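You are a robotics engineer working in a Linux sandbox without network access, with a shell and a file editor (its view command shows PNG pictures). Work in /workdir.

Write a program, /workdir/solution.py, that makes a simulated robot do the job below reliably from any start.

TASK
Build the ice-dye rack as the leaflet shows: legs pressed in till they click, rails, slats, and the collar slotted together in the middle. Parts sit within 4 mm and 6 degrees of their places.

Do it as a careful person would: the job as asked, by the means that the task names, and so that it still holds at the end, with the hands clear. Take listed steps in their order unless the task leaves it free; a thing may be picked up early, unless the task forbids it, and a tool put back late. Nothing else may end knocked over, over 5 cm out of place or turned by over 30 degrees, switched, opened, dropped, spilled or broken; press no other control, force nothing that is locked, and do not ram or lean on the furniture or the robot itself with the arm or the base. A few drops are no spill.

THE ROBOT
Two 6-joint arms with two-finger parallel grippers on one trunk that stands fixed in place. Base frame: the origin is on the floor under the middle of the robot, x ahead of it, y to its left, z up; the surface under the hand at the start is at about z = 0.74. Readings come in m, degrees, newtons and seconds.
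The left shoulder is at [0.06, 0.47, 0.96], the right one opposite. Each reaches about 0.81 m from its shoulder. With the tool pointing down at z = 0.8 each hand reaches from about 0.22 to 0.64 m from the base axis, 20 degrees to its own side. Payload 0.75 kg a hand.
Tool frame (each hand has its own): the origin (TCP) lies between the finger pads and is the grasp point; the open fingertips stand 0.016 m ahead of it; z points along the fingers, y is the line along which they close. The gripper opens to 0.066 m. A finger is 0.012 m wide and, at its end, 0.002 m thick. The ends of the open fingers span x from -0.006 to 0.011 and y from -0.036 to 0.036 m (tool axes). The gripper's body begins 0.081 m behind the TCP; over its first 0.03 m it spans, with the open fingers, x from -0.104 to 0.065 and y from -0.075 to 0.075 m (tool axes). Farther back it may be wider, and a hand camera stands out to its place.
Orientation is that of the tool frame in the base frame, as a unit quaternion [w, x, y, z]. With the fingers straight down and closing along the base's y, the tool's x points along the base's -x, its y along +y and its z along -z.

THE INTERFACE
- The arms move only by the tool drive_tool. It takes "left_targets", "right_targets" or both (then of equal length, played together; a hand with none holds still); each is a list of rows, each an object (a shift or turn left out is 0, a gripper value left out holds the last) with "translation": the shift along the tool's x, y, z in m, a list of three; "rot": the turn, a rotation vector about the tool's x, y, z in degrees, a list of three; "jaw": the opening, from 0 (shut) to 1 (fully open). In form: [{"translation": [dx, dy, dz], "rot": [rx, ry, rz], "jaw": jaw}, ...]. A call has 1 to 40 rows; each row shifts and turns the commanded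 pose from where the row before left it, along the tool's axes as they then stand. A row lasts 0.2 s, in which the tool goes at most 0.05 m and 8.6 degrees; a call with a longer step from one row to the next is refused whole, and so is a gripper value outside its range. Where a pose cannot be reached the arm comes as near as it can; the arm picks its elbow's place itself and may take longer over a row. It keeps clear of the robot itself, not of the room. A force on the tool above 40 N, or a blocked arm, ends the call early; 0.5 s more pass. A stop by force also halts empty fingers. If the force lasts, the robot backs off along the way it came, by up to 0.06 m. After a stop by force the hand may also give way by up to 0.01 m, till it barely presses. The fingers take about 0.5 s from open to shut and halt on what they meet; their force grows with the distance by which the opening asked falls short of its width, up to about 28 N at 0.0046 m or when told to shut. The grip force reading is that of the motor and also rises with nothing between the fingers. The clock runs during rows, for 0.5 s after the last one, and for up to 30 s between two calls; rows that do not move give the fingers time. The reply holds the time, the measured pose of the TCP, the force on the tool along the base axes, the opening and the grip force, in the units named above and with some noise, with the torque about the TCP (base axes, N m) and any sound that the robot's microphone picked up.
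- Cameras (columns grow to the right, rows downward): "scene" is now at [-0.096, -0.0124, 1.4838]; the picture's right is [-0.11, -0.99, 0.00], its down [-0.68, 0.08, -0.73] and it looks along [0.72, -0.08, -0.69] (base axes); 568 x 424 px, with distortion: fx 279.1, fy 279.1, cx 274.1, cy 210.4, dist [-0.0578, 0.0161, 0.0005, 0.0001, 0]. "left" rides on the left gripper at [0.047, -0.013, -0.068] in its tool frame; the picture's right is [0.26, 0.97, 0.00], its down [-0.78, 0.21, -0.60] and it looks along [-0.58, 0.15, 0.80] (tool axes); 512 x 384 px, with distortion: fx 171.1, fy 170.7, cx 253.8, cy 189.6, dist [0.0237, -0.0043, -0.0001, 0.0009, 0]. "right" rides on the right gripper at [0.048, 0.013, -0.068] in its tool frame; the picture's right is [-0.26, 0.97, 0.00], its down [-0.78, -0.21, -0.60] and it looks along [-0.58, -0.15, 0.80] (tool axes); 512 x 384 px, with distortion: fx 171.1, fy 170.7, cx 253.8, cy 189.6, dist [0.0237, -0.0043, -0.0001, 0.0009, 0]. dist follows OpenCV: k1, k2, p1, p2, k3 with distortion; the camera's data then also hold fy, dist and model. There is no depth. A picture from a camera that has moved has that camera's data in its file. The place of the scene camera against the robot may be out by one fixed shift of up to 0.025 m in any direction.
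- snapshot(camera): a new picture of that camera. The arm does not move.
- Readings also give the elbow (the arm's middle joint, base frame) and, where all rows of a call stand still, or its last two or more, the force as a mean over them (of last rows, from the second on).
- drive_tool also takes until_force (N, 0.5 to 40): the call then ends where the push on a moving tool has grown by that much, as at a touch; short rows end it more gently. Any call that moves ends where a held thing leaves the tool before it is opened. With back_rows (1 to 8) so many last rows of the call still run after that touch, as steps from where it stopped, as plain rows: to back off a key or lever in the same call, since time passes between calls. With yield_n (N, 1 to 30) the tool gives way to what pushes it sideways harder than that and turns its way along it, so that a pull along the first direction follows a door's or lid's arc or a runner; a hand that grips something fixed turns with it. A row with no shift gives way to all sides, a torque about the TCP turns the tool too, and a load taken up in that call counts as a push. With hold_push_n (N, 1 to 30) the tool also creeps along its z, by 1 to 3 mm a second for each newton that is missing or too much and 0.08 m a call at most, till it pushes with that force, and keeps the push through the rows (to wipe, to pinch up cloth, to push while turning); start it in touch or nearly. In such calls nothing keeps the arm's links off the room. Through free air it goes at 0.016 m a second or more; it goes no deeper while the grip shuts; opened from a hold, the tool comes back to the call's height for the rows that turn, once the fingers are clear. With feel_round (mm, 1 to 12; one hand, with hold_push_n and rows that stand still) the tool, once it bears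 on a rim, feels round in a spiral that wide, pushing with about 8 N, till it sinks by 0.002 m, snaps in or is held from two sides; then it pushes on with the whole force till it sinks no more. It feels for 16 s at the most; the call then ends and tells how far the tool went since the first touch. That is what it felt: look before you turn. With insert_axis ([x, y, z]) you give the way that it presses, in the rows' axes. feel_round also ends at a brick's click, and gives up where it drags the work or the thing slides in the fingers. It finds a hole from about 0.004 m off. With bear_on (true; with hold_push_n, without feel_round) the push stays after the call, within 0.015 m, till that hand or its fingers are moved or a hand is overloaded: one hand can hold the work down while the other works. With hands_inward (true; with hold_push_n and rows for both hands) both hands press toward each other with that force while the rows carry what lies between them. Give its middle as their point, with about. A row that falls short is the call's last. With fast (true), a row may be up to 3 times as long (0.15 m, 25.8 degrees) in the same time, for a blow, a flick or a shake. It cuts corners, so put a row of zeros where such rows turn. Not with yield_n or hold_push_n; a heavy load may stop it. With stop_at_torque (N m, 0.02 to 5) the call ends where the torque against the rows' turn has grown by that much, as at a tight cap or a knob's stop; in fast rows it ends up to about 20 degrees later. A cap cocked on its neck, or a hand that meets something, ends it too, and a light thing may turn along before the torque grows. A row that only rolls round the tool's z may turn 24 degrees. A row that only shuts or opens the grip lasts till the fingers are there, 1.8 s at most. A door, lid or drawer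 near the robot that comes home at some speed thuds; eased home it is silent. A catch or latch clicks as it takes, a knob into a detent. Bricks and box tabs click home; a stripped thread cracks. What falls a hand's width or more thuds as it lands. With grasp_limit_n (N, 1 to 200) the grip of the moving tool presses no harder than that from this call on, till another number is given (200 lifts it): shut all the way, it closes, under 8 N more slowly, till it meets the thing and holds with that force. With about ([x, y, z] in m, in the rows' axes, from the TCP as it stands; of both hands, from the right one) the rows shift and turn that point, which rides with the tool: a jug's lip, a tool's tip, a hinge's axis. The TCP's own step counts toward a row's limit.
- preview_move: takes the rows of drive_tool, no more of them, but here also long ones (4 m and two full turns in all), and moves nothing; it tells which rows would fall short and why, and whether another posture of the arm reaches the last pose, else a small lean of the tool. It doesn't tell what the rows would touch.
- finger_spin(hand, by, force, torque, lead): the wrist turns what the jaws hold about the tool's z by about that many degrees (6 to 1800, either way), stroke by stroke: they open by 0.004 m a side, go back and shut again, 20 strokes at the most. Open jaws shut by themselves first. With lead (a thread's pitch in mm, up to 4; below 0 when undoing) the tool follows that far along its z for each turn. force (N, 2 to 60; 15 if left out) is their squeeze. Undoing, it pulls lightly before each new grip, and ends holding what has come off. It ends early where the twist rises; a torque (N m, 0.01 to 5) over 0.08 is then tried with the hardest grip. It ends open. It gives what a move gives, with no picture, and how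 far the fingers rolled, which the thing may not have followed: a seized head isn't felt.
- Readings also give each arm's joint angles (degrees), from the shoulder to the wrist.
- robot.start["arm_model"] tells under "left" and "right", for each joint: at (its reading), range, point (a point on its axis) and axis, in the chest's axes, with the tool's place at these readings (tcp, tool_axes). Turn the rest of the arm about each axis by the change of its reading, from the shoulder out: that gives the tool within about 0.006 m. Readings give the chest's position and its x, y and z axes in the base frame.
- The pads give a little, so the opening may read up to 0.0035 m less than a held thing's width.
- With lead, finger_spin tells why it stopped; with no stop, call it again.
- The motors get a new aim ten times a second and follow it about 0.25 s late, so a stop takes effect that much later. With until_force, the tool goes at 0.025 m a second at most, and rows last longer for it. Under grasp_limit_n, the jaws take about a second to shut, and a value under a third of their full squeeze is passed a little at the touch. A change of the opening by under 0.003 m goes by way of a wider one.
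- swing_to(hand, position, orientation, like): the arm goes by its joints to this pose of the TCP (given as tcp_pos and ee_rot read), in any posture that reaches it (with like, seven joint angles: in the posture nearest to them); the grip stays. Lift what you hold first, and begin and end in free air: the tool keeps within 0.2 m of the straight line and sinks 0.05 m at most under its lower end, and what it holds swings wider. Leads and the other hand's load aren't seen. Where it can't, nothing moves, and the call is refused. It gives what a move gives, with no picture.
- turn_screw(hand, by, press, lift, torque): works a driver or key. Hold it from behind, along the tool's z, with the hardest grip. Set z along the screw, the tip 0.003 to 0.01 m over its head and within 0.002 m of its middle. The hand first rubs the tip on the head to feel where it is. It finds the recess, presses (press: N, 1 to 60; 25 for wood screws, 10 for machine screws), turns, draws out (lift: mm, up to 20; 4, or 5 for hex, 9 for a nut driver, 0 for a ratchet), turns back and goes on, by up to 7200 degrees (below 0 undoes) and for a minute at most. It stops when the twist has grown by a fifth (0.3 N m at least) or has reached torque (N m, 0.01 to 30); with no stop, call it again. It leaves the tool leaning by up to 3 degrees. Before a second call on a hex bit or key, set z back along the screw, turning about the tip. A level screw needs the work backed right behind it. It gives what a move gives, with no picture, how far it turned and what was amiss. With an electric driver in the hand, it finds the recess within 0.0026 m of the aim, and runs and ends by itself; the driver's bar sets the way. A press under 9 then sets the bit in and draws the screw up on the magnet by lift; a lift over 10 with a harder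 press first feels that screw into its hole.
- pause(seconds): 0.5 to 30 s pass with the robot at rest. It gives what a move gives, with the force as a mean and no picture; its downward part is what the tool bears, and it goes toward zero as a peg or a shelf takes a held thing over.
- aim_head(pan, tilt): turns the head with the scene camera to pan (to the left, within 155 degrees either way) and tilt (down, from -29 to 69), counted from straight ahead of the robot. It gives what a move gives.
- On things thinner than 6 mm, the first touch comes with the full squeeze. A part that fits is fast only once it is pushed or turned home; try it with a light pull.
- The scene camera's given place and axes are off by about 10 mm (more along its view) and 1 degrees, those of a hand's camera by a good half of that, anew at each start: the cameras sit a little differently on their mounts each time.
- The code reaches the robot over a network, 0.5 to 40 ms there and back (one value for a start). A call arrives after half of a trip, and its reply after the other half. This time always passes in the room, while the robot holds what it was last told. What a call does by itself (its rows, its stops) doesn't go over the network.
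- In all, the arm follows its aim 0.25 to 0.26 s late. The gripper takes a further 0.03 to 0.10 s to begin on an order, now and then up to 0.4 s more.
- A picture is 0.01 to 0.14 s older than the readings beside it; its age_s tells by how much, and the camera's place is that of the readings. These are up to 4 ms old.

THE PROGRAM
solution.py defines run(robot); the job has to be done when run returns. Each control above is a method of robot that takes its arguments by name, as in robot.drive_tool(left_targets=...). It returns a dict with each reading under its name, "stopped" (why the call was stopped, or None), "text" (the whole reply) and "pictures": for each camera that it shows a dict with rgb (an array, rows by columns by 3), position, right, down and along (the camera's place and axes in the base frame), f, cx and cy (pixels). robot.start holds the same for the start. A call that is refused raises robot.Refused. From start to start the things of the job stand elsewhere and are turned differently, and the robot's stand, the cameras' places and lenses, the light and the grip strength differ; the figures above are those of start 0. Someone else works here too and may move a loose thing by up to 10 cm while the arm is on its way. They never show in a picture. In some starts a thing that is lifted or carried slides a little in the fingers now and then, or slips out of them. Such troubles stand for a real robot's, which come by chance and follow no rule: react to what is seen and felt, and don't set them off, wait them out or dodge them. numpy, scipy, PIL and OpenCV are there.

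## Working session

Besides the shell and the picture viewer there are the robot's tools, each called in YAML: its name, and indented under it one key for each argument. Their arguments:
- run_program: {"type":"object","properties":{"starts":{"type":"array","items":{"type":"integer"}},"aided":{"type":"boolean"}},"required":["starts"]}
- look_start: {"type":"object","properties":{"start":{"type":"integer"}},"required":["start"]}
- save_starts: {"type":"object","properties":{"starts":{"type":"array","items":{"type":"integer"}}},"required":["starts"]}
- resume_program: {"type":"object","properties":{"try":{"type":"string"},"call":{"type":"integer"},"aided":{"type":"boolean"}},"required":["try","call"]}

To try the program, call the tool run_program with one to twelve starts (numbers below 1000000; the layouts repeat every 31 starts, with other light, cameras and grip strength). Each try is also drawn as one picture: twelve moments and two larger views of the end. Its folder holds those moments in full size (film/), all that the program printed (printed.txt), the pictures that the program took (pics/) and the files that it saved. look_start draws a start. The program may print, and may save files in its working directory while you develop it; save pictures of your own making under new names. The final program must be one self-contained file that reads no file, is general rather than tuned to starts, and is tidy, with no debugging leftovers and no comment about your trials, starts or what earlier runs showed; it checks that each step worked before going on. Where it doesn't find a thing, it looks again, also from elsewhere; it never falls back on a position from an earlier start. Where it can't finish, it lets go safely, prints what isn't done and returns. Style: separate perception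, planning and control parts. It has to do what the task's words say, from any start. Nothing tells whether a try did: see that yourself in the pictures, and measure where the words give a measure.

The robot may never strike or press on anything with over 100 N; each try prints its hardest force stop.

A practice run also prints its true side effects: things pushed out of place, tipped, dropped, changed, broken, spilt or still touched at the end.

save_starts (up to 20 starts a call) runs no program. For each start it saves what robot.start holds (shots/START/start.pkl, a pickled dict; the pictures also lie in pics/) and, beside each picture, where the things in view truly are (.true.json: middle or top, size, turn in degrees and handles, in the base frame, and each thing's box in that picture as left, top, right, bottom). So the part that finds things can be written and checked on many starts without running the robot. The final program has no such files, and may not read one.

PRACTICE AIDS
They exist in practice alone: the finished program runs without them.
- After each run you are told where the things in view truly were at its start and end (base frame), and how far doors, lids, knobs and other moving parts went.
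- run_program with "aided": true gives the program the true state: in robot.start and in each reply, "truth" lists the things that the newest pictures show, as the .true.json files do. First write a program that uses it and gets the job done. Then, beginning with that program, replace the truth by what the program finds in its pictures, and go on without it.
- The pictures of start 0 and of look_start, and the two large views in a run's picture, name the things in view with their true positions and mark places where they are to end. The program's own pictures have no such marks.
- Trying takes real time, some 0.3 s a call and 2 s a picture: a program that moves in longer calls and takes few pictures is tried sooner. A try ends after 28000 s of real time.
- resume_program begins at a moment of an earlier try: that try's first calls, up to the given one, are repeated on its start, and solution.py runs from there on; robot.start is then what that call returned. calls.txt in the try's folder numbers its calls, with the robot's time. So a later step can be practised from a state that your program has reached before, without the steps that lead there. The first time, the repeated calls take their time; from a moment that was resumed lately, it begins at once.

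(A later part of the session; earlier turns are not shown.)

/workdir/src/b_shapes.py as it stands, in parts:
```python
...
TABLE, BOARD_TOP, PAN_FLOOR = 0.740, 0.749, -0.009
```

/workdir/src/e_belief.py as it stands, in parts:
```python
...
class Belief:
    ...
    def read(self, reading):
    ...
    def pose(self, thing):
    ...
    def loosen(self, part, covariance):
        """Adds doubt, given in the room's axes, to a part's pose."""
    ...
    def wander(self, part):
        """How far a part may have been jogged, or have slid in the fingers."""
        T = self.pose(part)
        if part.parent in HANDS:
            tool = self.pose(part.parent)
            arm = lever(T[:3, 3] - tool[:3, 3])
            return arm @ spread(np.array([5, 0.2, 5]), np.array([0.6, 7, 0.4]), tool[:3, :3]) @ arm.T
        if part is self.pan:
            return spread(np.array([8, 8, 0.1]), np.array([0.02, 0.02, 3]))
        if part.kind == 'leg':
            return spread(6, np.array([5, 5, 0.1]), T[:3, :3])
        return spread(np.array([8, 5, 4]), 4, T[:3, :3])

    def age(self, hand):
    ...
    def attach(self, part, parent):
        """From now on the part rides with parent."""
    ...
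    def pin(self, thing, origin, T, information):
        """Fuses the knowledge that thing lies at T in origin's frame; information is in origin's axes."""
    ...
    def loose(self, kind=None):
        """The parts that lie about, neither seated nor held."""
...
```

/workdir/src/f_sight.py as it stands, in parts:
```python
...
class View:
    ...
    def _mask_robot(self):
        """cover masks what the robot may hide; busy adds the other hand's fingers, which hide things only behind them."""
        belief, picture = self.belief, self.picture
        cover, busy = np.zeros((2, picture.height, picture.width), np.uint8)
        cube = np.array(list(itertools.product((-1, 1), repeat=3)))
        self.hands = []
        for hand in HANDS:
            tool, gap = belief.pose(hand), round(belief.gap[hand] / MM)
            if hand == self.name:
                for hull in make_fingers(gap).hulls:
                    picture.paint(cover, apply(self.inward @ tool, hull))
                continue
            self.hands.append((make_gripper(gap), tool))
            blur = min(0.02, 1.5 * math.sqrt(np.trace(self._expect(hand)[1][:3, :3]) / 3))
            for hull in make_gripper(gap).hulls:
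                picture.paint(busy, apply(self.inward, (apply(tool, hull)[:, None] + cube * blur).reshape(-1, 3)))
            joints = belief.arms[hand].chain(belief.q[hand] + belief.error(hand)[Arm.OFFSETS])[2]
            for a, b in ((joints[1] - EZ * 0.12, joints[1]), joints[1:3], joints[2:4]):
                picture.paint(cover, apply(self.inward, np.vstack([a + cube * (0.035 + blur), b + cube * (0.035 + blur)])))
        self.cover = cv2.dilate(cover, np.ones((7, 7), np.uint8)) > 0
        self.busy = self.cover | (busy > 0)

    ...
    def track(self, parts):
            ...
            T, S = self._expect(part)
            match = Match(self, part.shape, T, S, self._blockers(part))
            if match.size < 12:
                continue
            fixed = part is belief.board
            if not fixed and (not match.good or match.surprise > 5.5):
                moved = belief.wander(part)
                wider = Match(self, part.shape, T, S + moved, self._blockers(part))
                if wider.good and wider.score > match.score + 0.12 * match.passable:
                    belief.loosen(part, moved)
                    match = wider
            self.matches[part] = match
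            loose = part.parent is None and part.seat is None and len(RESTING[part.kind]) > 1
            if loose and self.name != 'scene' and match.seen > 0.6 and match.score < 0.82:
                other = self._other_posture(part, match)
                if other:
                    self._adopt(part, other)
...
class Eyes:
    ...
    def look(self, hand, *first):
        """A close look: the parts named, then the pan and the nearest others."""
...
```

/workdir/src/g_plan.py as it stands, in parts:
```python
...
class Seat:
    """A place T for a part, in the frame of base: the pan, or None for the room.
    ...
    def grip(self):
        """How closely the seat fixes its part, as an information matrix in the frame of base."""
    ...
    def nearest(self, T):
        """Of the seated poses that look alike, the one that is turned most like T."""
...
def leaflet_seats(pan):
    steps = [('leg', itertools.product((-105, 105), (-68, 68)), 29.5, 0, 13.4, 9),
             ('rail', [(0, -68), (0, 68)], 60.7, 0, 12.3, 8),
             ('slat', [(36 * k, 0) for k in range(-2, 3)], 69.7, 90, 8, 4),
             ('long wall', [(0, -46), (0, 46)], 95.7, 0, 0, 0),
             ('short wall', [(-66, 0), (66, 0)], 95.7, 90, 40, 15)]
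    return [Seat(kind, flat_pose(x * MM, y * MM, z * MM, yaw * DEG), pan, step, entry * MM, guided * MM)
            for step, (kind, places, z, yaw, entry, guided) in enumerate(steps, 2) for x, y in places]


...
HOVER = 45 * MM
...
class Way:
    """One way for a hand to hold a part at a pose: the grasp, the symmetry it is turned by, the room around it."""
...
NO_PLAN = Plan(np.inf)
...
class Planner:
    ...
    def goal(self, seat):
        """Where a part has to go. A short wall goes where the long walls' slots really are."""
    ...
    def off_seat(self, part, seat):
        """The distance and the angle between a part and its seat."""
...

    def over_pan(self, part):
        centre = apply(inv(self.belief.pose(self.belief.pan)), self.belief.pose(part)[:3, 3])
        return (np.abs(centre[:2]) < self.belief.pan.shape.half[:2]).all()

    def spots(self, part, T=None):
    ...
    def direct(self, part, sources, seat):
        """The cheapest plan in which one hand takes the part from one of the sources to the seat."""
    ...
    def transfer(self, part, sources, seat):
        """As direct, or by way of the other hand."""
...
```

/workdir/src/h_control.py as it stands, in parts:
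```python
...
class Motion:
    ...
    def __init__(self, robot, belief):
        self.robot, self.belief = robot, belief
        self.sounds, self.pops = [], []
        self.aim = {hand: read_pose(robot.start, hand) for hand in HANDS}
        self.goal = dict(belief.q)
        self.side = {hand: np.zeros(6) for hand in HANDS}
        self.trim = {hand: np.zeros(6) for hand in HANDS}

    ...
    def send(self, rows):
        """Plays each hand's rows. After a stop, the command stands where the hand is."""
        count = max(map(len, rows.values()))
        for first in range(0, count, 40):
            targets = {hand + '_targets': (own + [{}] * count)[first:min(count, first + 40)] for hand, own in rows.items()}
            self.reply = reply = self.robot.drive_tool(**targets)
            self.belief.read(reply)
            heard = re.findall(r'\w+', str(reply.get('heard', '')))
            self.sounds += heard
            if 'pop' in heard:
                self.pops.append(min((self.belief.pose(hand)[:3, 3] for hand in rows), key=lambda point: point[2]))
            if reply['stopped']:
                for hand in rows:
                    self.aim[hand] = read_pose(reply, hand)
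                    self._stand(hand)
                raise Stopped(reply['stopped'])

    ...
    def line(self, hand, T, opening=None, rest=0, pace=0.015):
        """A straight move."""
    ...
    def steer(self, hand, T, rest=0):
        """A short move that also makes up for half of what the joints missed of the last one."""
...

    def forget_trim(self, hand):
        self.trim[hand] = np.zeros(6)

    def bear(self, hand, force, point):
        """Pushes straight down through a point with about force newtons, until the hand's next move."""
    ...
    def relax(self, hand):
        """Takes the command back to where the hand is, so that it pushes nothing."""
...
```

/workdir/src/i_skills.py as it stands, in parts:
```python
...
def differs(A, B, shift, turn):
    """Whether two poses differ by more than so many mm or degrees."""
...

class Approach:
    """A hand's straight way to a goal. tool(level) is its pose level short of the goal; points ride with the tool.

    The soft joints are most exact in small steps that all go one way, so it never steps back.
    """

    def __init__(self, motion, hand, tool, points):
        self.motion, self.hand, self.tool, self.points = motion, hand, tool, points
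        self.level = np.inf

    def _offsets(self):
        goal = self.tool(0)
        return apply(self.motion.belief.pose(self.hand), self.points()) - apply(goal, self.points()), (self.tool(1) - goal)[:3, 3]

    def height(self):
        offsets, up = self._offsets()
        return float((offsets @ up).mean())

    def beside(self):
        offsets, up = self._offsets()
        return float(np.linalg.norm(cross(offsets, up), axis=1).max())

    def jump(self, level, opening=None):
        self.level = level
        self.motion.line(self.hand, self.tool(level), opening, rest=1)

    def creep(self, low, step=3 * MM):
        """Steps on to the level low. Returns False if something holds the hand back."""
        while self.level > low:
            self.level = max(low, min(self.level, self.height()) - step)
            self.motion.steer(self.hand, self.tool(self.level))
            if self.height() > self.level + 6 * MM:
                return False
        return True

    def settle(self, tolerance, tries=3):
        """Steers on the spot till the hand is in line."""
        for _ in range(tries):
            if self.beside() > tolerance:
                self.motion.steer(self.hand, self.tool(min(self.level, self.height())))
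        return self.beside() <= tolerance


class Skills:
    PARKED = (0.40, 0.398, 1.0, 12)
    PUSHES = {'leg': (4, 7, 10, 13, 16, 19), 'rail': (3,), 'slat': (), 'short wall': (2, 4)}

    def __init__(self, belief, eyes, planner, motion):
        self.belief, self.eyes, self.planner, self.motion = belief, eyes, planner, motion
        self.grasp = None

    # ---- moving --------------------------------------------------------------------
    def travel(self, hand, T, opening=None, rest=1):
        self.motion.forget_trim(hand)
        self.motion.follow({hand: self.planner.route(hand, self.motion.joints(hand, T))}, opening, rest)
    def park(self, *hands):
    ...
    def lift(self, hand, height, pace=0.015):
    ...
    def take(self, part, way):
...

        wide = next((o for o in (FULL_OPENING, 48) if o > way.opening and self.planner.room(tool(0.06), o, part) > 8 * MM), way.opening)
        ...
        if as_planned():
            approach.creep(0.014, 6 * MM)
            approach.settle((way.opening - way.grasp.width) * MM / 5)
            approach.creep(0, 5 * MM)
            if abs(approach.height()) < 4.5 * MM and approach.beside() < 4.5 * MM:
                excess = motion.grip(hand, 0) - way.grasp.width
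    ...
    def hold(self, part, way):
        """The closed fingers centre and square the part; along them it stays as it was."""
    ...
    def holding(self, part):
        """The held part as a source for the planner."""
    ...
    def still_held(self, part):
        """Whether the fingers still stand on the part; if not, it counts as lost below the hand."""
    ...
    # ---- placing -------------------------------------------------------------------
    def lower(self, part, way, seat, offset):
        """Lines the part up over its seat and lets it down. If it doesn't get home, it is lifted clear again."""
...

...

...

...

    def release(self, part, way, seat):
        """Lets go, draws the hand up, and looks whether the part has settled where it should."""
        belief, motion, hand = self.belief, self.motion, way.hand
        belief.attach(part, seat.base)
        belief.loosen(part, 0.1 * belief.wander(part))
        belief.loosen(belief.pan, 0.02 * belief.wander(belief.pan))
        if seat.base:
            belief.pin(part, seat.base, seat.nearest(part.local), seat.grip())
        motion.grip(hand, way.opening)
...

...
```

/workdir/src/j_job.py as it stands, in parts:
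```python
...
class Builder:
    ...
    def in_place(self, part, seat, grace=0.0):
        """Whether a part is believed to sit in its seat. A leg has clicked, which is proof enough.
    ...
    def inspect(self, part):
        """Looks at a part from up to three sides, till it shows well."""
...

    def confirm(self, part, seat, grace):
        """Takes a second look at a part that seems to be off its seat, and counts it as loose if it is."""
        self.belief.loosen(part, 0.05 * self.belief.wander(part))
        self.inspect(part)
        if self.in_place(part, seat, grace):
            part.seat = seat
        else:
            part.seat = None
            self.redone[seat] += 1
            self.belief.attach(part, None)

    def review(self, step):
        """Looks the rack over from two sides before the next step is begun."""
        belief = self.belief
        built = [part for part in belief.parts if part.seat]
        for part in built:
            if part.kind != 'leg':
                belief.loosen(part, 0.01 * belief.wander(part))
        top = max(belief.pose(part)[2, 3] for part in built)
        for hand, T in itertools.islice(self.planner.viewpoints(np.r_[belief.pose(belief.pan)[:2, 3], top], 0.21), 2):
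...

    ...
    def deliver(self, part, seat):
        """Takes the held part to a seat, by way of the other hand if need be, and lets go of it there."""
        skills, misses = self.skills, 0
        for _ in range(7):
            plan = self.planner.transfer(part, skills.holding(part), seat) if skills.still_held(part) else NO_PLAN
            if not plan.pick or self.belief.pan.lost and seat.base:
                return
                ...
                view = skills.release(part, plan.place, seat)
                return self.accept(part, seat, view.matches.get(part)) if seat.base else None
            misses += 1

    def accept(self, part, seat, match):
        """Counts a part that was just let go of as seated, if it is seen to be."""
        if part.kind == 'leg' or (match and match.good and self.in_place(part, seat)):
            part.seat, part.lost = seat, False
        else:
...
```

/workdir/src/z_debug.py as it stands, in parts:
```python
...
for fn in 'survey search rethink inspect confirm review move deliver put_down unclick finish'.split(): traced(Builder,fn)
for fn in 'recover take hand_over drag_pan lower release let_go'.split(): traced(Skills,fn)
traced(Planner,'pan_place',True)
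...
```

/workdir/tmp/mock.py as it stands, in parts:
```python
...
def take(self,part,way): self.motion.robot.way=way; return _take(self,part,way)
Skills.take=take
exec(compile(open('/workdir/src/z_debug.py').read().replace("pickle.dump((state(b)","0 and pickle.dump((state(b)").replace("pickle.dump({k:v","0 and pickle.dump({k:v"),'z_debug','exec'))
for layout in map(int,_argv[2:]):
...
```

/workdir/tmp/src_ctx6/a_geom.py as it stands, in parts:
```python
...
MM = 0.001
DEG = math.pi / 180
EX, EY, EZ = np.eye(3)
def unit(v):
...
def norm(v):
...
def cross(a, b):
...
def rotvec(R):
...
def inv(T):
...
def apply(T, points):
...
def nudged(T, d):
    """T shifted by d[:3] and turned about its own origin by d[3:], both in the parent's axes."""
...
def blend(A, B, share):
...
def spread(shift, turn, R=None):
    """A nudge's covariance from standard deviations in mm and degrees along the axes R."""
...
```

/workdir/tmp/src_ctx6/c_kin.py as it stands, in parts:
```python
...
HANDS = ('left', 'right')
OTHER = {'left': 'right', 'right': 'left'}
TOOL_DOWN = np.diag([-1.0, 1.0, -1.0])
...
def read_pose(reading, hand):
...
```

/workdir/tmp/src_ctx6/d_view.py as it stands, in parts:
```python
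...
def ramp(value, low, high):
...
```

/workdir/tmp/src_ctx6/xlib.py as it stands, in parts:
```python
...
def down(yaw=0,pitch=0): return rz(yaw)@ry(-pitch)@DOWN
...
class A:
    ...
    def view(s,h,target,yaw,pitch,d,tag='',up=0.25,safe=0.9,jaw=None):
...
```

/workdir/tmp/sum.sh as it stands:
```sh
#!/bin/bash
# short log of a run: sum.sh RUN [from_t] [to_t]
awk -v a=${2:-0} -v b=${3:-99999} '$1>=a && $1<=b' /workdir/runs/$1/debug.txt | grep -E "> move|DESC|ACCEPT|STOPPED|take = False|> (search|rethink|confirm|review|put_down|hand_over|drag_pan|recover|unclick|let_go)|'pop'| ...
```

```bash
cd /workdir && cp -r src tmp/src_ctx7 && python3 - <<'EOF'
import re
def sub(path,a,b):
    s=open(path).read(); assert s.count(a)==1,(path,a,s.count(a)); open(path,'w').write(s.replace(a,b))
H='src/h_control.py'
sub(H,"""        self.aim = {hand: read_pose(robot.start, hand) for hand in HANDS}
""","""        self.reply = robot.start
        self.aim = {hand: read_pose(robot.start, hand) for hand in HANDS}
        for T in self.aim.values():
            if norm(rotvec(T[:3, :3] @ TOOL_DOWN.T)) < 2 * DEG:
                T[:3, :3] = TOOL_DOWN
""")
sub(H,'''After a stop, the command stands where the hand is."""''','''After a stop, the commands stand where the hands are."""''')
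sub(H,"""                for hand in rows:
                    self.aim[hand] = read_pose(reply, hand)""","""                for hand in HANDS:
                    self.aim[hand] = read_pose(reply, hand)""")
sub(H,"""    def forget_trim(self, hand):""","""    def upthrust(self, hand):
        return self.reply[hand + '_ft_force'][2]

    def forget_trim(self, hand):""")

I='src/i_skills.py'
s=open(I).read()
a=s.index('class Approach:'); b=s.index('class Skills:')
s=s[:a]+'''class Approach:
    """A hand's way to a goal. tool(level) is its pose level short of the goal; points() ride with the tool.

    The soft joints are most exact in small steps that all go one way, so it never steps back.
    An upward force of more than TOUCH newtons is more than their friction accounts for.
    """
    TOUCH = 5.0

    def __init__(self, motion, hand, tool, points):
        self.motion, self.hand, self.tool, self.points = motion, hand, tool, points
        self.level, self.up = 0.0, unit((tool(1) - tool(0.5))[:3, 3])

    def _offsets(self):
        return apply(self.motion.belief.pose(self.hand), self.points()) - apply(self.tool(self.level), self.points())

    def height(self):
        return self.level + float((self._offsets() @ self.up).mean())

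    def beside(self):
        return float(np.linalg.norm(cross(self._offsets(), self.up), axis=1).max())

    def jump(self, level, opening=None):
        self.level = level
        self.motion.line(self.hand, self.tool(level), opening, rest=1)

    def creep(self, low, step=3 * MM, slack=np.inf):
        """Steps on to the level low, and till the hand is within slack of it. Returns False at a touch."""
        stalls = 0
        while stalls < 5 and (self.level > low or self.height() > low + slack):
            height = self.height()
            self.level = min(self.level, max(low, min(self.level, height) - step, height - step - 4 * MM))
            self.motion.steer(self.hand, self.tool(self.level))
            if self.motion.upthrust(self.hand) * self.up[2] > self.TOUCH:
                return False
            stalls = stalls + 1 if self.height() > height - 0.5 * MM else 0
        return True

    def settle(self, tolerance, tries=3):
        """Steers on the spot till the hand is in line."""
        for _ in range(tries):
            if self.beside() > tolerance:
                self.level = min(self.level, self.height())
                self.motion.steer(self.hand, self.tool(self.level))
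        return self.beside() <= tolerance


'''+s[b:]
open(I,'w').write(s)
sub(I,"""    PUSHES = {'leg': (4, 7, 10, 13, 16, 19), 'rail': (3,), 'slat': (), 'short wall': (2, 4)}
""","""    PUSHES = {'leg': (4, 7, 10, 13, 16, 19), 'rail': (3,), 'slat': (), 'long wall': (), 'short wall': (2, 4)}
""")
sub(I,"""            approach.creep(0.014, 6 * MM)
            approach.settle((way.opening - way.grasp.width) * MM / 5)
            approach.creep(0, 5 * MM)
""","""            if approach.creep(0.014, 6 * MM):
                approach.settle((way.opening - way.grasp.width) * MM / 5)
                approach.creep(0, 5 * MM, slack=2.5 * MM)
""")
s=open(I).read()
a=s.index("    def lower(self"); b=s.index("    def release(self")
s=s[:a]+'''    def way_down(self, part, way, seat, offset=np.zeros(6)):
        """The held part's way into a seat. Once it is guided, it takes what guides it along to the right place."""
        def tool(height):
            T = blend(self.belief.pose(seat.base) @ seat.T, self.planner.goal(seat), ramp(height, 4 * MM, 11 * MM))
            return nudged(T @ way.symmetry, offset + np.r_[EZ * height, 0, 0, 0]) @ inv(part.local)

        return Approach(self.motion, way.hand, tool, lambda: apply(part.local, part.shape.corners))

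    def lower(self, part, way, seat, offset):
        """Lines the part up over its seat and lets it down. If it doesn't get home, it is lifted clear again."""
        belief, motion, hand = self.belief, self.motion, way.hand
        approach = self.way_down(part, way, seat, offset)
        hover = approach.tool(seat.entry + HOVER)
        self.travel(hand, hover)
        belief.loosen(part, 0.1 * belief.wander(part))
        self.eyes.look(hand, belief.pan, part)
        if not self.still_held(part) or belief.pan.lost or differs(approach.tool(seat.entry + HOVER), hover, 25, 8):
            return False
        approach.jump(seat.entry + 0.021)
        if not seat.base:
            approach.creep(0, 6 * MM, slack=2 * MM)
            return self.still_held(part)
        self.eyes.look(hand, belief.pan)
        with contextlib.suppress(Stopped):
            if (self.fit if seat.entry else self.stand)(part, seat, approach):
                return self.still_held(part)
        motion.relax(hand)
        self.lift(hand, seat.entry + 0.015 - approach.height(), pace=0.008)
        return False

    def stand(self, part, seat, approach):
        """Brings a part that nothing guides down onto its place; a few times over, if it comes out beside it."""
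        for tolerance in np.array([0.9, 1.1, 1.3, 2.0]) * MM:
            if approach.creep(4 * MM):
                approach.settle(tolerance, 2)
                approach.creep(MM, slack=2 * MM)
            if approach.beside() < tolerance or approach.height() > 5 * MM:
                break
            if tolerance < 2 * MM:
                approach.jump(0.016)
        return approach.height() < 5 * MM and approach.beside() < 2.5 * MM

    def fit(self, part, seat, approach):
        """Lets a part down into what guides it, and home. Returns whether it got there."""
        self.motion.sounds.clear()
        if approach.creep(seat.entry + 3 * MM):
            if not approach.settle(1.3 * MM) and not approach.settle(3 * MM, 1):
                return False
            free = approach.creep(3 * MM)
            if part.kind == 'leg' and approach.height() < seat.guided:
                approach.jump(-2 * MM)
            elif free:
                approach.settle(1.5 * MM, 2)
                approach.creep(-1.5 * MM, slack=2.7 * MM)
        return self.press(part, seat, approach)

    def press(self, part, seat, approach):
        """Pushes a part harder and harder, as far as its kind allows, till it is home: a leg, till it clicks."""
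        def home(slack):
            return 'snap' in self.motion.sounds if part.kind == 'leg' else approach.height() < slack

        for force in self.PUSHES[part.kind]:
            if home(2 * MM) or (force > 7 and approach.height() > seat.guided):
                break
            self.motion.bear(part.parent, force, self.belief.pose(part)[:3, 3])
        self.motion.relax(part.parent)
        return home(seat.guided)

    def ease_in(self, part, way, seat):
        """Takes a part that sits nearly right and slides it into place. Returns how it is held, or None."""
        self.park(OTHER[way.hand])
        if self.take(part, way):
            symmetry = inv(seat.T) @ seat.nearest(inv(self.belief.pose(seat.base)) @ self.belief.pose(part))
            self.hold(part, way)
            way = Way(way.hand, self.grasp, symmetry, 0.0, way.opening)
            approach = self.way_down(part, way, seat)
            approach.level = MM
            with contextlib.suppress(Stopped):
                self.motion.forget_trim(way.hand)
                self.motion.line(way.hand, approach.tool(MM), rest=1)
                approach.settle(0.9 * MM, 5)
                self.press(part, seat, approach)
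            return way

'''+s[b:]
open(I,'w').write(s)

G='src/g_plan.py'
sub(G,"""29.5, 0, 13.4, 9),
             ('rail', [(0, -68), (0, 68)], 60.7, 0, 12.3, 8),
             ('slat', [(36 * k, 0) for k in range(-2, 3)], 69.7, 90, 8, 4),
             ('long wall', [(0, -46), (0, 46)], 95.7, 0, 0, 0),
             ('short wall', [(-66, 0), (66, 0)], 95.7, 90, 40, 15)]""","""29.5, 0, 13.4, 9),
             ('rail', [(0, -68), (0, 68)], 60.7, 0, 12.3, 7),
             ('slat', [(36 * k, 0) for k in range(-2, 3)], 69.7, 90, 8, 7),
             ('long wall', [(0, -46), (0, 46)], 95.7, 0, 0, 0),
             ('short wall', [(-66, 0), (66, 0)], 95.7, 90, 40, 11)]""")
sub(G,"""    def over_pan(self, part):""","""    def can_ease(self, part, seat):
        \"\"\"Whether a part is so near its seat that it can be slid there without being lifted out.\"\"\"
        x, y, z = apply(inv(self.belief.pose(seat.base) @ seat.T), self.belief.pose(part)[:3, 3]) / MM
        along, across, above = {'slat': (20, 1.8, 3.5), 'long wall': (12, 8, 4), 'short wall': (10, 10, 17)}.get(part.kind, (0, 0, 0))
        return not part.lost and abs(x) < along and abs(y) < across and abs(z) < above and self.off_seat(part, seat)[1] < 9 * DEG

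    def over_pan(self, part):""")

J='src/j_job.py'
s=open(J).read()
a=s.index("    def confirm(self"); b=s.index("    def review(self")
s=s[:a]+'''    def confirm(self, part, seat, grace):
        """Takes a fresh look at a part that seems to be off its seat. If it is, it is eased in or counts as loose."""
        belief, planner = self.belief, self.planner
        belief.loosen(part, belief.wander(part))
        belief.pin(part, seat.base, seat.nearest(part.local), seat.grip())
        self.inspect(part)
        part.seat = seat
        if self.in_place(part, seat, grace):
            return
        self.redone[seat] += 1
        easy = planner.can_ease(part, seat) and self.redone[seat] % 4
        plan = planner.direct(part, planner.spots(part), Seat(part.kind, belief.pose(part))) if easy else NO_PLAN
        if not plan.pick:
            part.seat = None
            belief.attach(part, None)
        elif way := self.skills.ease_in(part, plan.pick, seat):
            self.accept(part, seat, self.skills.release(part, way, seat))

'''+s[b:]
open(J,'w').write(s)
sub(J,"""        skills, misses = self.skills, 0
        for _ in range(7):
            plan = self.planner.transfer(part, skills.holding(part), seat) if skills.still_held(part) else NO_PLAN
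            if not plan.pick or self.belief.pan.lost and seat.base:""","""        skills, misses = self.skills, 0
        for _ in range(7):
            plan = self.planner.transfer(part, skills.holding(part), seat) if skills.still_held(part) else NO_PLAN
            if not plan.pick or misses > 3 or self.belief.pan.lost and seat.base:""")
sub(J,"return self.accept(part, seat, view.matches.get(part)) if seat.base else None","return self.accept(part, seat, view) if seat.base else None")
sub(J,'''    def accept(self, part, seat, match):
        """Counts a part that was just let go of as seated, if it is seen to be."""
''','''    def accept(self, part, seat, view):
        """Counts a part that was just let go of as seated, if it is seen to be."""
        match = view.matches.get(part)
''')

F='src/f_sight.py'
sub(F,"""                if wider.good and wider.score > match.score + 0.12 * match.passable:""",
"""                if wider.good and wider.score > match.score + (-0.05 if match.good else 0.12 * match.passable):""")
E='src/e_belief.py'
sub(E,"""        return spread(np.array([8, 5, 4]), 4, T[:3, :3])
""","""        if part.parent is None and apply(T, part.shape.corners)[:, 2].min() < BOARD_TOP + 0.012:
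            return spread(np.array([7, 7, 1.5]), np.array([1.2, 1.2, 4]))
        return spread(np.array([8, 5, 3]), np.array([4, 2.5, 4]), T[:3, :3])
""")
Z='src/z_debug.py'
sub(Z,"for fn in 'recover take hand_over drag_pan lower release let_go'","for fn in 'recover take hand_over drag_pan lower release let_go ease_in rake'")
EOF
python3 --version; sed -n 1,200p tmp/mock.py | head -120
```

```text
Python 3.13.15
# kinematic mock of the robot: exercises the job logic only.  usage: mock.py TROUBLE LAYOUT...
import sys; _argv=sys.argv; sys.argv=['x']
exec(open('/workdir/tmp/p1.py').read())
os.makedirs('/workdir/tmp/mockrun',exist_ok=True); os.chdir('/workdir/tmp/mockrun')
TROUBLE=float(_argv[1])
class Refused(Exception): pass
class FakeMatch: good=True; seen=1.0; score=0.9
class FakeView:
    def __init__(s,parts): s.matches={p:FakeMatch() for p in parts if p.local is not None and not p.lost}
class Robot:
    Refused=Refused
    def __init__(s,layout):
        s.start=pickle.load(open(f'/workdir/shots/{layout}/start.pkl','rb')); s.truth=truth_belief(layout); s.t=0; s.gap={h:0.066 for h in HANDS}
        s.rng=np.random.default_rng(layout); s.hidden=[]; s.first=True; s.snapped=set()
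    def aim_head(s,**k): pass
    def snapshot(s,camera): return {'pictures':{camera:{'rgb':np.zeros((4,4,3))}}}
    def drive_tool(s,**k):
        B=Dbg.b; b=B.belief; r={'stopped':None,'text':''}; s.t+=0.5+0.2*max(map(len,k.values())); r['t']=s.t
        for key,rows in k.items():
            assert 1<=len(rows)<=40
            h=key.split('_')[0]
            for row in rows:
                assert norm(row.get('translation',0))<=0.05 and norm(row.get('rot',0))<=8.6
                if 'jaw' in row:
                    assert 0<=row['jaw']<=1
                    s.gap[h]=row['jaw']*0.066
                    if row['jaw']==0 and s.rng.random()>TROUBLE: s.gap[h]=(s.way.grasp.width-1.5)*MM
        held=b.held()
        if held and s.rng.random()<TROUBLE/10:
            s.gap[held.parent]=0; r['stopped']='slip'
            pl=next(B.planner.free_places(held,RESTING[held.kind][s.rng.integers(len(RESTING[held.kind]))],b.pose(held)[:2,3]))[1]
            s.hidden.append((held.kind,pl.T))
        elif s.rng.random()<TROUBLE/50: r['stopped']='force'
        for h in HANDS:
            T=b.arms[h].forward(B.motion.goal[h]); x,y,z,w=Rotation.from_matrix(T[:3,:3]).as_quat()
            r[h+'_tcp_pos']=T[:3,3]; r[h+'_ee_rot']=[w,x,y,z]; r[h+'_finger_gap']=s.gap[h]; r[h+'_ft_force']=[0,0,0]
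        if held and held.kind=='leg' and any(B.planner.off_seat(held,x)[0]<0.003 for x in B.seats[:4]): r['heard']='snap'
        return r
def fake_study(self,camera,data,parts,search=()):
    b,R=self.belief,self.robot
    if R.first:
        R.first=False
        for p,t in zip(b.parts,R.truth.parts):
            if t.local is not None: b.put(p,t.local,spread(1,0.3)); p.lost=False; p.sightings=3
    for kind,T in list(R.hidden):
        if kind in search and R.rng.random()<0.6:
            p=next(p for p in b.of_kind(kind) if p.lost); b.put(p,T,spread(1,0.3)); p.lost=False; p.seat=None; R.hidden=[x for x in R.hidden if x[1] is not T]
    for p in parts[:2]:
        if p.parent is b.pan and p.kind!='leg' and R.rng.random()<TROUBLE: b.shift(p,shifted(b.pose(p),EX*0.005))
    return FakeView(parts)
Eyes.study=fake_study
_mis=Belief.mislay
def mis(self,part):
    if part.parent not in HANDS: Dbg.b.robot.hidden.append((part.kind,self.pose(part)))
    _mis(self,part)
Belief.mislay=mis
_take=Skills.take
def take(self,part,way): self.motion.robot.way=way; return _take(self,part,way)
Skills.take=take
exec(compile(open('/workdir/src/z_debug.py').read().replace("pickle.dump((state(b)","0 and pickle.dump((state(b)").replace("pickle.dump({k:v","0 and pickle.dump({k:v"),'z_debug','exec'))
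for layout in map(int,_argv[2:]):
    Dbg.t=0; CAP=3000; Dbg.f=open(f'debug{layout}.txt','w',buffering=1); t=time.time(); R=Robot(layout); print(layout,end=' ',flush=True); run(R); print('   sim %.0f s, cpu %.0f s'%(R.t,time.time()-t),flush=True)
```

```bash
cd /workdir && python3 - <<'EOF'
def sub(path,a,b):
    s=open(path).read(); assert s.count(a)==1,(path,a,s.count(a)); open(path,'w').write(s.replace(a,b))
I='src/i_skills.py'
sub(I,"""            if home(2 * MM) or (force""","""            if home(3 * MM) or (force""")
sub(I,"""        self.motion.relax(part.parent)
        return home(seat.guided)""","""        return home(seat.guided)""")
sub(I,"""            approach.level = MM
            with contextlib.suppress(Stopped):
                self.motion.forget_trim(way.hand)
                self.motion.line(way.hand, approach.tool(MM), rest=1)
                approach.settle(0.9 * MM, 5)
""","""            approach.level = approach.height()
            with contextlib.suppress(Stopped):
                approach.creep(MM)
                approach.settle(0.9 * MM, 6)
""")
sub(I,"""        belief.attach(part, seat.base)
        belief.loosen(part, 0.1 * belief.wander(part))
        belief.loosen(belief.pan, 0.02 * belief.wander(belief.pan))
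        if seat.base:
""","""        motion.relax(hand)
        belief.attach(part, seat.base)
        belief.loosen(part, 0.1 * belief.wander(part))
        belief.loosen(belief.pan, 0.02 * belief.wander(belief.pan))
        if seat.base:
            part.seat = seat
""")
J='src/j_job.py'
sub(J,"""        self.inspect(part)
        part.seat = seat
        if self.in_place""","""        self.inspect(part)
        if self.in_place""")
sub(J,'''        """Counts a part that was just let go of as seated, if it is seen to be."""
        match = view.matches.get(part)
        if part.kind == 'leg' or (match and match.good and self.in_place(part, seat)):
            part.seat, part.lost = seat, False
        else:
            self.confirm(part, seat, 0.4)
''','''        """Has a part that was just let go of confirmed, unless it is plainly seen to sit well."""
        match = view.matches.get(part)
        if part.kind != 'leg' and not (match and match.good and self.in_place(part, seat)):
            self.confirm(part, seat, 0.4)
''')
EOF
cat mk.sh; cat tmp/off.py | head -30; ./mk.sh src/z_debug.py && (timeout 500 python3 tmp/mock.py 0.15 4 9 2>&1 | tail -12)
```

```text
#!/bin/bash
# usage: mk.sh [extra files...]  -> solution.py
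cat src/[a-w]_*.py "$@" > solution.py && python3 -c "import ast;ast.parse(open('solution.py').read())"
import os; os.environ['OMP_NUM_THREADS']=os.environ['OPENBLAS_NUM_THREADS']='1'
import resource; resource.setrlimit(resource.RLIMIT_DATA,(1400<<20,1400<<20))
import sys,pickle,json,time,glob
for f in sorted(glob.glob('/workdir/src/[a-w]_*.py')): exec(compile(open(f).read(),f,'exec'))
np.set_printoptions(precision=2,suppress=True,linewidth=200)
KIND={'drip pan':'pan','notched rail':'rail','rack slat':'slat','rack leg':'leg','long collar wall':'long wall','short collar wall':'short wall'}
def draw(pic,items,flip=True,scale=2,box=None,gamma=1.0):
    im=cv2.resize((255*(pic.rgb/255)**gamma).astype(np.uint8)[:,:,::-1],None,fx=scale,fy=scale,interpolation=cv2.INTER_CUBIC).copy()
    for uv,col in items:
        for u in uv: cv2.circle(im,(int(round((u[0]+0.5)*scale*16-8)),int(round((u[1]+0.5)*scale*16-8))),10,col,-1,cv2.LINE_AA,4)
    if box: im=im[box[1]*scale:box[3]*scale,box[0]*scale:box[2]*scale]
    return im[::-1,::-1].copy() if flip else im
def grid(ims,cols,out='/workdir/tmp/a.png'):
    ims=list(ims); h=max(i.shape[0] for i in ims); w=max(i.shape[1] for i in ims)
    ims=[np.pad(i,((0,h-i.shape[0]),(0,w-i.shape[1]),(0,0))) for i in ims]
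    while len(ims)%cols: ims.append(ims[0]*0)
    cv2.imwrite(out,np.vstack([np.hstack(ims[i:i+cols]) for i in range(0,len(ims),cols)]))
def overlay(v,scale=2,box=None,gamma=1.0):
    it=[]
    for p in v.belief.parts:
        if p.local is None: continue
        e=Edges(v.picture,p.shape,v.inward@v.belief.pose(p),v.in_front(p.shape,v.belief.pose(p),v._blockers(p)),v.cover,spacing=3)
        m=v.matches.get(p); it.append((e.uv,(0,0,255) if p.lost else (0,255,0) if m and m.good else (0,255,255) if m else (255,255,0)))
    return draw(v.picture,it,flip=v.name!='scene',scale=scale,box=box,gamma=gamma)
def compare(b,truth):
    """errors of the belief against truth (mm), and the truth things that are missed"""
    out=[];missed=[];used=set()
    pairs=np.array([b.pose(p)[:3,3]-t['centre'] for t in truth if t['name'] in KIND for p in b.parts if p.kind==KIND[t['name']] and not p.lost] or [np.zeros(3)])
    votes=(np.linalg.norm(pairs[:,None,:2]-pairs[None,:,:2],axis=2)<0.012)*(np.linalg.norm(pairs[:,:2],axis=1)<0.07)[:,None]
    off=pairs[votes[votes.sum(1).argmax()]].mean(0) if votes.any() else np.zeros(3)
4 Not done: 1 x leg, 2 x rail, 5 x slat, 2 x long wall, 2 x short wall
   sim 283 s, cpu 4 s
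9 The rack is built.
   sim 1052 s, cpu 14 s
```

```bash
cd /workdir && grep -v -E "steer|look|grip" tmp/mockrun/debug4.txt | tail -32 | cut -c1-170
```

```text
 277.4    4  < rethink = True
 277.4    4  < pan_place (seat(leg -105 68) seat(rail 0 -68) seat(rail 0 68) seat(slat -72 0) seat(slat -36 0) seat(slat 0 0) seat(slat 36 0) seat(slat 72 0) seat(long wa
 277.4    4  > move plan cinf None None -> None None
 277.4    4  < move = False
 277.4    4  > move plan cinf None None -> None None
 277.4    4  < move = False
 277.4    4  > rethink
 277.4    4   > inspect le19
 278.5    4   > search
 278.5    4   < search = True
 278.5    4  < rethink = True
 278.5    4  < pan_place (seat(leg -105 68) seat(rail 0 -68) seat(rail 0 68) seat(slat -72 0) seat(slat -36 0) seat(slat 0 0) seat(slat 36 0) seat(slat 72 0) seat(long wa
 278.5    4  > move plan cinf None None -> None None
 278.5    4  < move = False
 278.5    4  > move plan cinf None None -> None None
 278.5    4  < move = False
 278.5    4  > rethink
 278.5    4   > inspect le19
 279.6    4   > search
 279.6    4   < search = True
 279.6    4  < rethink = True
 279.6    5  < pan_place (seat(leg -105 68) seat(rail 0 -68) seat(rail 0 68) seat(slat -72 0) seat(slat -36 0) seat(slat 0 0) seat(slat 36 0) seat(slat 72 0) seat(long wa
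 279.6    5  > move plan cinf None None -> None None
 279.6    5  < move = False
 279.6    5  > move plan cinf None None -> None None
 279.6    5  < move = False
 279.6    5  > rethink
 279.6    5  < rethink = False
 279.6    5  > finish
 282.9    5  END le17 seat(leg 105 -68) [-0.  0. -0.]
 282.9    5  END le18 seat(leg 105 68) [-0. -0. -0.]
 282.9    5  END le20 seat(leg -105 -68) [0. 0. 0.]
```

```bash
cd /workdir && cp solution.py tmp/sol_018.py && (nohup nice -n 19 timeout 1500 python3 tmp/p1.py $(seq 0 30) > tmp/p1.out 2>&1 &)
```

```text
(no output)
```

run_program:
  starts: [35,43,39,44]
  aided: true

```text
start 35: the program ran to its end; ended at 996 s after 1103 calls; force stops 0; side effects: none; picture: runs/018_start35/film.png
truly, at the start (base frame, m): drip pan middle [0.551, -0.012, 0.761], turned -87.0 degrees; notched rail middle [0.367, 0.29, 0.76], turned -90.0 degrees; notched rail middle [0.422, 0.29, 0.76], turned -90.0 degrees; rack slat middle [0.557, 0.385, 0.761], turned -90.0 degrees; rack slat middle [0.557, 0.34, 0.761], turned -90.0 degrees; rack slat middle [0.557, 0.295, 0.761], turned -90.0 degrees; rack slat middle [0.557, 0.25, 0.761], turned -90.0 degrees; rack slat middle [0.557, 0.205, 0.761], turned -90.0 degrees; long collar wall middle [0.328, -0.308, 0.769], turned -78.0 degrees; short collar wall middle [0.56, -0.348, 0.769], turned 162.0 degrees; long collar wall middle [0.442, -0.26, 0.769], turned -90.0 degrees; short collar wall middle [0.412, -0.359, 0.769], turned 90.0 degrees; rack leg middle [0.38, -0.362, 0.781], turned 159.0 degrees; rack leg middle [0.405, -0.086, 0.781], turned 179.0 degrees; rack leg middle [0.562, -0.404, 0.772], turned -37.0 degrees; rack leg middle [0.49, -0.297, 0.781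], turned 61.0 degrees
truly, at the end (base frame, m): drip pan middle [0.438, 0.008, 0.761], turned -91.0 degrees; notched rail middle [0.371, 0.009, 0.821], turned -91.0 degrees; notched rail middle [0.506, 0.007, 0.821], turned -91.0 degrees; rack slat middle [0.408, 0.263, 0.755], turned 165.0 degrees; rack slat middle [0.36, 0.262, 0.755], turned -16.0 degrees; rack slat middle [0.539, 0.179, 0.758], turned 11.0 degrees; rack slat middle [0.557, 0.25, 0.761], turned -90.0 degrees; rack slat middle [0.437, -0.063, 0.83], turned -91.0 degrees; long collar wall middle [0.328, -0.308, 0.769], turned -78.0 degrees; short collar wall middle [0.56, -0.348, 0.769], turned 162.0 degrees; long collar wall middle [0.442, -0.26, 0.769], turned -90.0 degrees; short collar wall middle [0.412, -0.359, 0.769], turned 90.0 degrees; rack leg middle [0.368, -0.096, 0.791], turned -149.0 degrees; rack leg middle [0.508, 0.112, 0.791], turned -106.0 degrees; rack leg middle [0.372, 0.114, 0.791], turned -38.0 degrees; rack leg middle [0.504, -0.098, 0.791], turned 120.0 degrees
Not done: 4 x slat, 2 x long wall, 2 x short wall

start 43: the program ran to its end; ended at 675 s after 608 calls; force stops 0; side effects: none; picture: runs/018_start43/film.png
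truly, at the start (base frame, m): drip pan middle [0.527, -0.035, 0.761], turned -90.0 degrees; notched rail middle [0.367, 0.24, 0.76], turned -90.0 degrees; notched rail middle [0.425, 0.387, 0.759], turned 89.0 degrees; rack slat middle [0.557, 0.335, 0.761], turned -90.0 degrees; rack slat middle [0.557, 0.29, 0.761], turned -90.0 degrees; rack slat middle [0.557, 0.245, 0.761], turned -90.0 degrees; rack slat middle [0.557, 0.2, 0.761], turned -90.0 degrees; rack slat middle [0.557, 0.155, 0.761], turned -90.0 degrees; long collar wall middle [0.347, -0.363, 0.769], turned -98.0 degrees; short collar wall middle [0.383, -0.106, 0.769], turned 72.0 degrees; long collar wall middle [0.447, -0.28, 0.769], turned 99.0 degrees; short collar wall middle [0.466, -0.492, 0.76], turned 20.0 degrees; rack leg middle [0.567, -0.208, 0.781], turned 90.0 degrees; rack leg middle [0.498, -0.273, 0.781], turned 101.0 degrees; rack leg middle [0.643, -0.281, 0.781], turned -55.0 degrees; rack leg middle [0.666, -0.19, 0.781], turned 77.0 degrees
truly, at the end (base frame, m): drip pan middle [0.426, -0.041, 0.761], turned -90.0 degrees; notched rail middle [0.495, -0.041, 0.821], turned -90.0 degrees; notched rail middle [0.359, -0.04, 0.821], turned -90.0 degrees; rack slat middle [0.425, -0.005, 0.83], turned -90.0 degrees; rack slat middle [0.427, 0.032, 0.83], turned -90.0 degrees; rack slat middle [0.427, -0.041, 0.83], turned -90.0 degrees; rack slat middle [0.427, -0.077, 0.83], turned -90.0 degrees; rack slat middle [0.427, -0.113, 0.83], turned 90.0 degrees; long collar wall middle [0.382, -0.041, 0.856], turned -91.0 degrees; short collar wall middle [0.428, -0.108, 0.856], turned -1.0 degrees; long collar wall middle [0.474, -0.042, 0.856], turned 89.0 degrees; short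 collar wall middle [0.429, 0.025, 0.856], turned 180.0 degrees; rack leg middle [0.359, 0.064, 0.791], turned 119.0 degrees; rack leg middle [0.357, -0.146, 0.791], turned 126.0 degrees; rack leg middle [0.495, 0.063, 0.791], turned 48.0 degrees; rack leg middle [0.493, -0.147, 0.791], turned 46.0 degrees
The rack is built.

start 39: the program ran to its end; ended at 959 s after 996 calls; force stops 0; side effects: none; picture: runs/018_start39/film.png
truly, at the start (base frame, m): drip pan middle [0.477, -0.035, 0.761], turned -90.0 degrees; notched rail middle [0.341, 0.303, 0.76], turned -95.0 degrees; notched rail middle [0.303, -0.029, 0.76], turned 76.0 degrees; rack slat middle [0.573, 0.345, 0.761], turned 91.0 degrees; rack slat middle [0.507, 0.29, 0.761], turned -90.0 degrees; rack slat middle [0.507, 0.245, 0.761], turned -90.0 degrees; rack slat middle [0.507, 0.2, 0.761], turned -90.0 degrees; rack slat middle [0.361, 0.151, 0.758], turned 83.0 degrees; long collar wall middle [0.265, -0.292, 0.76], turned -88.0 degrees; short collar wall middle [0.652, -0.278, 0.766], turned -167.0 degrees; long collar wall middle [0.379, -0.295, 0.769], turned -67.0 degrees; short collar wall middle [0.45, -0.462, 0.767], turned 69.0 degrees; rack leg middle [0.299, -0.398, 0.781], turned 160.0 degrees; rack leg middle [0.61, -0.215, 0.781], turned -160.0 degrees; rack leg middle [0.611, -0.391, 0.781], turned -116.0 degrees; rack leg middle [0.5, -0.481, 0.749], turned -1.0 degrees
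truly, at the end (base frame, m): drip pan middle [0.384, -0.025, 0.761], turned -91.0 degrees; notched rail middle [0.315, -0.024, 0.821], turned -91.0 degrees; notched rail middle [0.452, -0.027, 0.821], turned -91.0 degrees; rack slat middle [0.573, 0.345, 0.761], turned 91.0 degrees; rack slat middle [0.507, 0.29, 0.761], turned -90.0 degrees; rack slat middle [0.507, 0.245, 0.761], turned -90.0 degrees; rack slat middle [0.507, 0.2, 0.761], turned -90.0 degrees; rack slat middle [0.361, 0.151, 0.758], turned 83.0 degrees; long collar wall middle [0.265, -0.292, 0.76], turned -88.0 degrees; short collar wall middle [0.652, -0.278, 0.766], turned -167.0 degrees; long collar wall middle [0.379, -0.295, 0.769], turned -67.0 degrees; short collar wall middle [0.45, -0.463, 0.767], turned 69.0 degrees; rack leg middle [0.315, -0.129, 0.791], turned -171.0 degrees; rack leg middle [0.453, 0.079, 0.791], turned -161.0 degrees; rack leg middle [0.317, 0.081, 0.791], turned -72.0 degrees; rack leg middle [0.451, -0.131, 0.791], turned -118.0 degrees
Not done: 5 x slat, 2 x long wall, 2 x short wall

start 44: the program ran to its end; ended at 717 s after 666 calls; force stops 0; side effects: none; picture: runs/018_start44/film.png
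truly, at the start (base frame, m): drip pan middle [0.464, -0.116, 0.761], turned 173.0 degrees; notched rail middle [0.317, 0.19, 0.76], turned -90.0 degrees; notched rail middle [0.372, 0.19, 0.76], turned -90.0 degrees; rack slat middle [0.508, 0.285, 0.761], turned -90.0 degrees; rack slat middle [0.508, 0.24, 0.761], turned -90.0 degrees; rack slat middle [0.508, 0.195, 0.761], turned -90.0 degrees; rack slat middle [0.508, 0.15, 0.761], turned -90.0 degrees; rack slat middle [0.508, 0.105, 0.761], turned -90.0 degrees; long collar wall middle [0.324, -0.456, 0.769], turned 83.0 degrees; short collar wall middle [0.617, -0.383, 0.769], turned -175.0 degrees; long collar wall middle [0.393, -0.36, 0.769], turned -90.0 degrees; short collar wall middle [0.436, -0.53, 0.745], turned 169.0 degrees; rack leg middle [0.29, -0.026, 0.781], turned -133.0 degrees; rack leg middle [0.538, -0.26, 0.781], turned -88.0 degrees; rack leg middle [0.265, -0.196, 0.772], turned -13.0 degrees; rack leg middle [0.429, -0.418, 0.781], turned -106.0 degrees
truly, at the end (base frame, m): drip pan middle [0.423, -0.057, 0.761], turned 173.0 degrees; notched rail middle [0.414, -0.125, 0.821], turned 173.0 degrees; notched rail middle [0.431, 0.012, 0.821], turned 173.0 degrees; rack slat middle [0.352, -0.044, 0.83], turned 173.0 degrees; rack slat middle [0.387, -0.052, 0.83], turned 173.0 degrees; rack slat middle [0.458, -0.059, 0.83], turned 173.0 degrees; rack slat middle [0.423, -0.057, 0.83], turned 173.0 degrees; rack slat middle [0.494, -0.065, 0.83], turned -7.0 degrees; long collar wall middle [0.417, -0.102, 0.856], turned -9.0 degrees; short collar wall middle [0.358, -0.047, 0.856], turned -98.0 degrees; long collar wall middle [0.429, -0.011, 0.856], turned -8.0 degrees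; short collar wall middle [0.436, -0.53, 0.745], turned 169.0 degrees; rack leg middle [0.328, 0.025, 0.791], turned 174.0 degrees; rack leg middle [0.31, -0.11, 0.791], turned -68.0 degrees; tie-dyed t-shirt middle [0.627, 0.447, 0.772], its own corners (two of the hem, then the upper outer ends) [[0.623, 0.526, 0.741], [0.631, 0.454, 0.741], [0.529, 0.398, 0.741], [0.704, 0.502, 0.741]], the middle of its top edge [0.604, 0.363, 0.745], 21% lying open; bandana middle [0.636, -0.56, 0.765], its own corners [[0.615, -0.58, 0.741], [0.542, -0.507, 0.747], [0.622, -0.609, 0.765], [0.758, -0.566, 0.741]], 17% lying open
Not done: 1 x short wall
```

```bash
cd /workdir; tmp/sum.sh 018_start39 | head -70
```

```text
35 > search
50 MOVE c1.5 ra3 r 0 -> r 0 seat(rail 334 -344)
75 > drag_pan plan c1.4 pa1 r 0 -> r 0 seat(pan 378 -21)
94 MOVE c0.1 le19 r -15 -> r -15 seat(leg 105 68)
118 D True h 0.2 beside 0.3 ['snap']
123 ACCEPT? le19 [ 0. -0.  0.] 0.1 mm 0.1 deg
123 MOVE c0.5 le18 r -30 -> r -30 seat(leg 105 -68)
145 D True h -0.0 beside 0.3 ['snap']
149 ACCEPT? le18 [ 0. -0.  0.] 0.1 mm 0.2 deg
149 MOVE c0.1 le17 r 15 -> r 15 seat(leg -105 68)
173 D True h 0.5 beside 0.2 ['snap']
178 ACCEPT? le17 [ 0. -0.  0.] 0.1 mm 0.1 deg
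178 MOVE c0.7 le20 r 45 -> r 45 seat(leg -105 -68)
207 D True h -0.1 beside 0.8 ['snap']
211 ACCEPT? le20 [-0.  0. -0.] 0.0 mm 0.1 deg
211 > review 3
222 MOVE c0.3 ra3 r -15 -> r -15 seat(rail 0 -68)
250 D True h 0.0 beside 0.9 []
254 ACCEPT? ra3 [-0.2  0.5 -0.1] 0.5 mm 0.1 deg
254 MOVE c0.1 ra2 l 0 -> l 0 seat(rail 0 68)
282 D True h 0.4 beside 0.2 []
286 ACCEPT? ra2 [0.2 0.4 0. ] 0.5 mm 0.2 deg
286 > review 4
300 MOVE c1.3 sl13 l 45 -> l 45 seat(slat -72 0)
317 < take = False
317 MOVE c1.4 sl13 l -45 -> l -45 seat(slat -72 0)
336 < take = False
336 MOVE c1.5 sl12 l -45 -> l -45 seat(slat -72 0)
350 < take = False
350 MOVE c1.7 sl12 l 45 -> l 45 seat(slat -72 0)
366 < take = False
366 MOVE c1.8 sl11 l -45 -> l -45 seat(slat -72 0)
385 < take = False
385 MOVE c1.7 sl12 l -45 -> l -45 seat(slat -72 0)
397 < take = False
397 MOVE c1.8 sl10 l 45 -> l 45 seat(slat -72 0)
415 < take = False
415 MOVE c1.8 sl12 l 45 -> l 45 seat(slat -72 0)
431 < take = False
431 MOVE c1.9 sl10 l -45 -> l -45 seat(slat -72 0)
448 < take = False
448 MOVE c1.9 sl11 l 45 -> l 45 seat(slat -72 0)
472 < take = False
472 MOVE c1.9 sl13 l -45 -> l -45 seat(slat -72 0)
490 < take = False
490 MOVE c2.0 sl11 l -45 -> l -45 seat(slat -72 0)
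503 < take = False
503 MOVE c2.1 sl11 l 45 -> l 45 seat(slat -72 0)
519 < take = False
519 MOVE c2.1 sl13 l 45 -> l 45 seat(slat -72 0)
534 < take = False
534 MOVE c2.1 sl13 l 45 -> l 45 seat(slat -72 0)
547 < take = False
547 MOVE c2.2 sl10 l -45 -> l -45 seat(slat -72 0)
565 < take = False
565 MOVE c2.2 sl10 l 45 -> l 45 seat(slat -72 0)
582 < take = False
582 MOVE c2.3 sl13 l -45 -> l -45 seat(slat -72 0)
600 < take = False
600 MOVE c2.4 sl12 l -45 -> l -45 seat(slat -72 0)
613 < take = False
613 MOVE c2.4 sl13 l -30 -> l -30 seat(slat -72 0)
629 < take = False
629 MOVE c2.4 sl12 l 45 -> l 45 seat(slat -72 0)
647 < take = False
647 MOVE c2.5 sl13 l 30 -> l 30 seat(slat -72 0)
663 < take = False
663 MOVE c2.5 sl12 l -30 -> l -30 seat(slat -72 0)
682 < take = False
682 MOVE c2.6 sl12 l -45 -> l -45 seat(slat -72 0)
```

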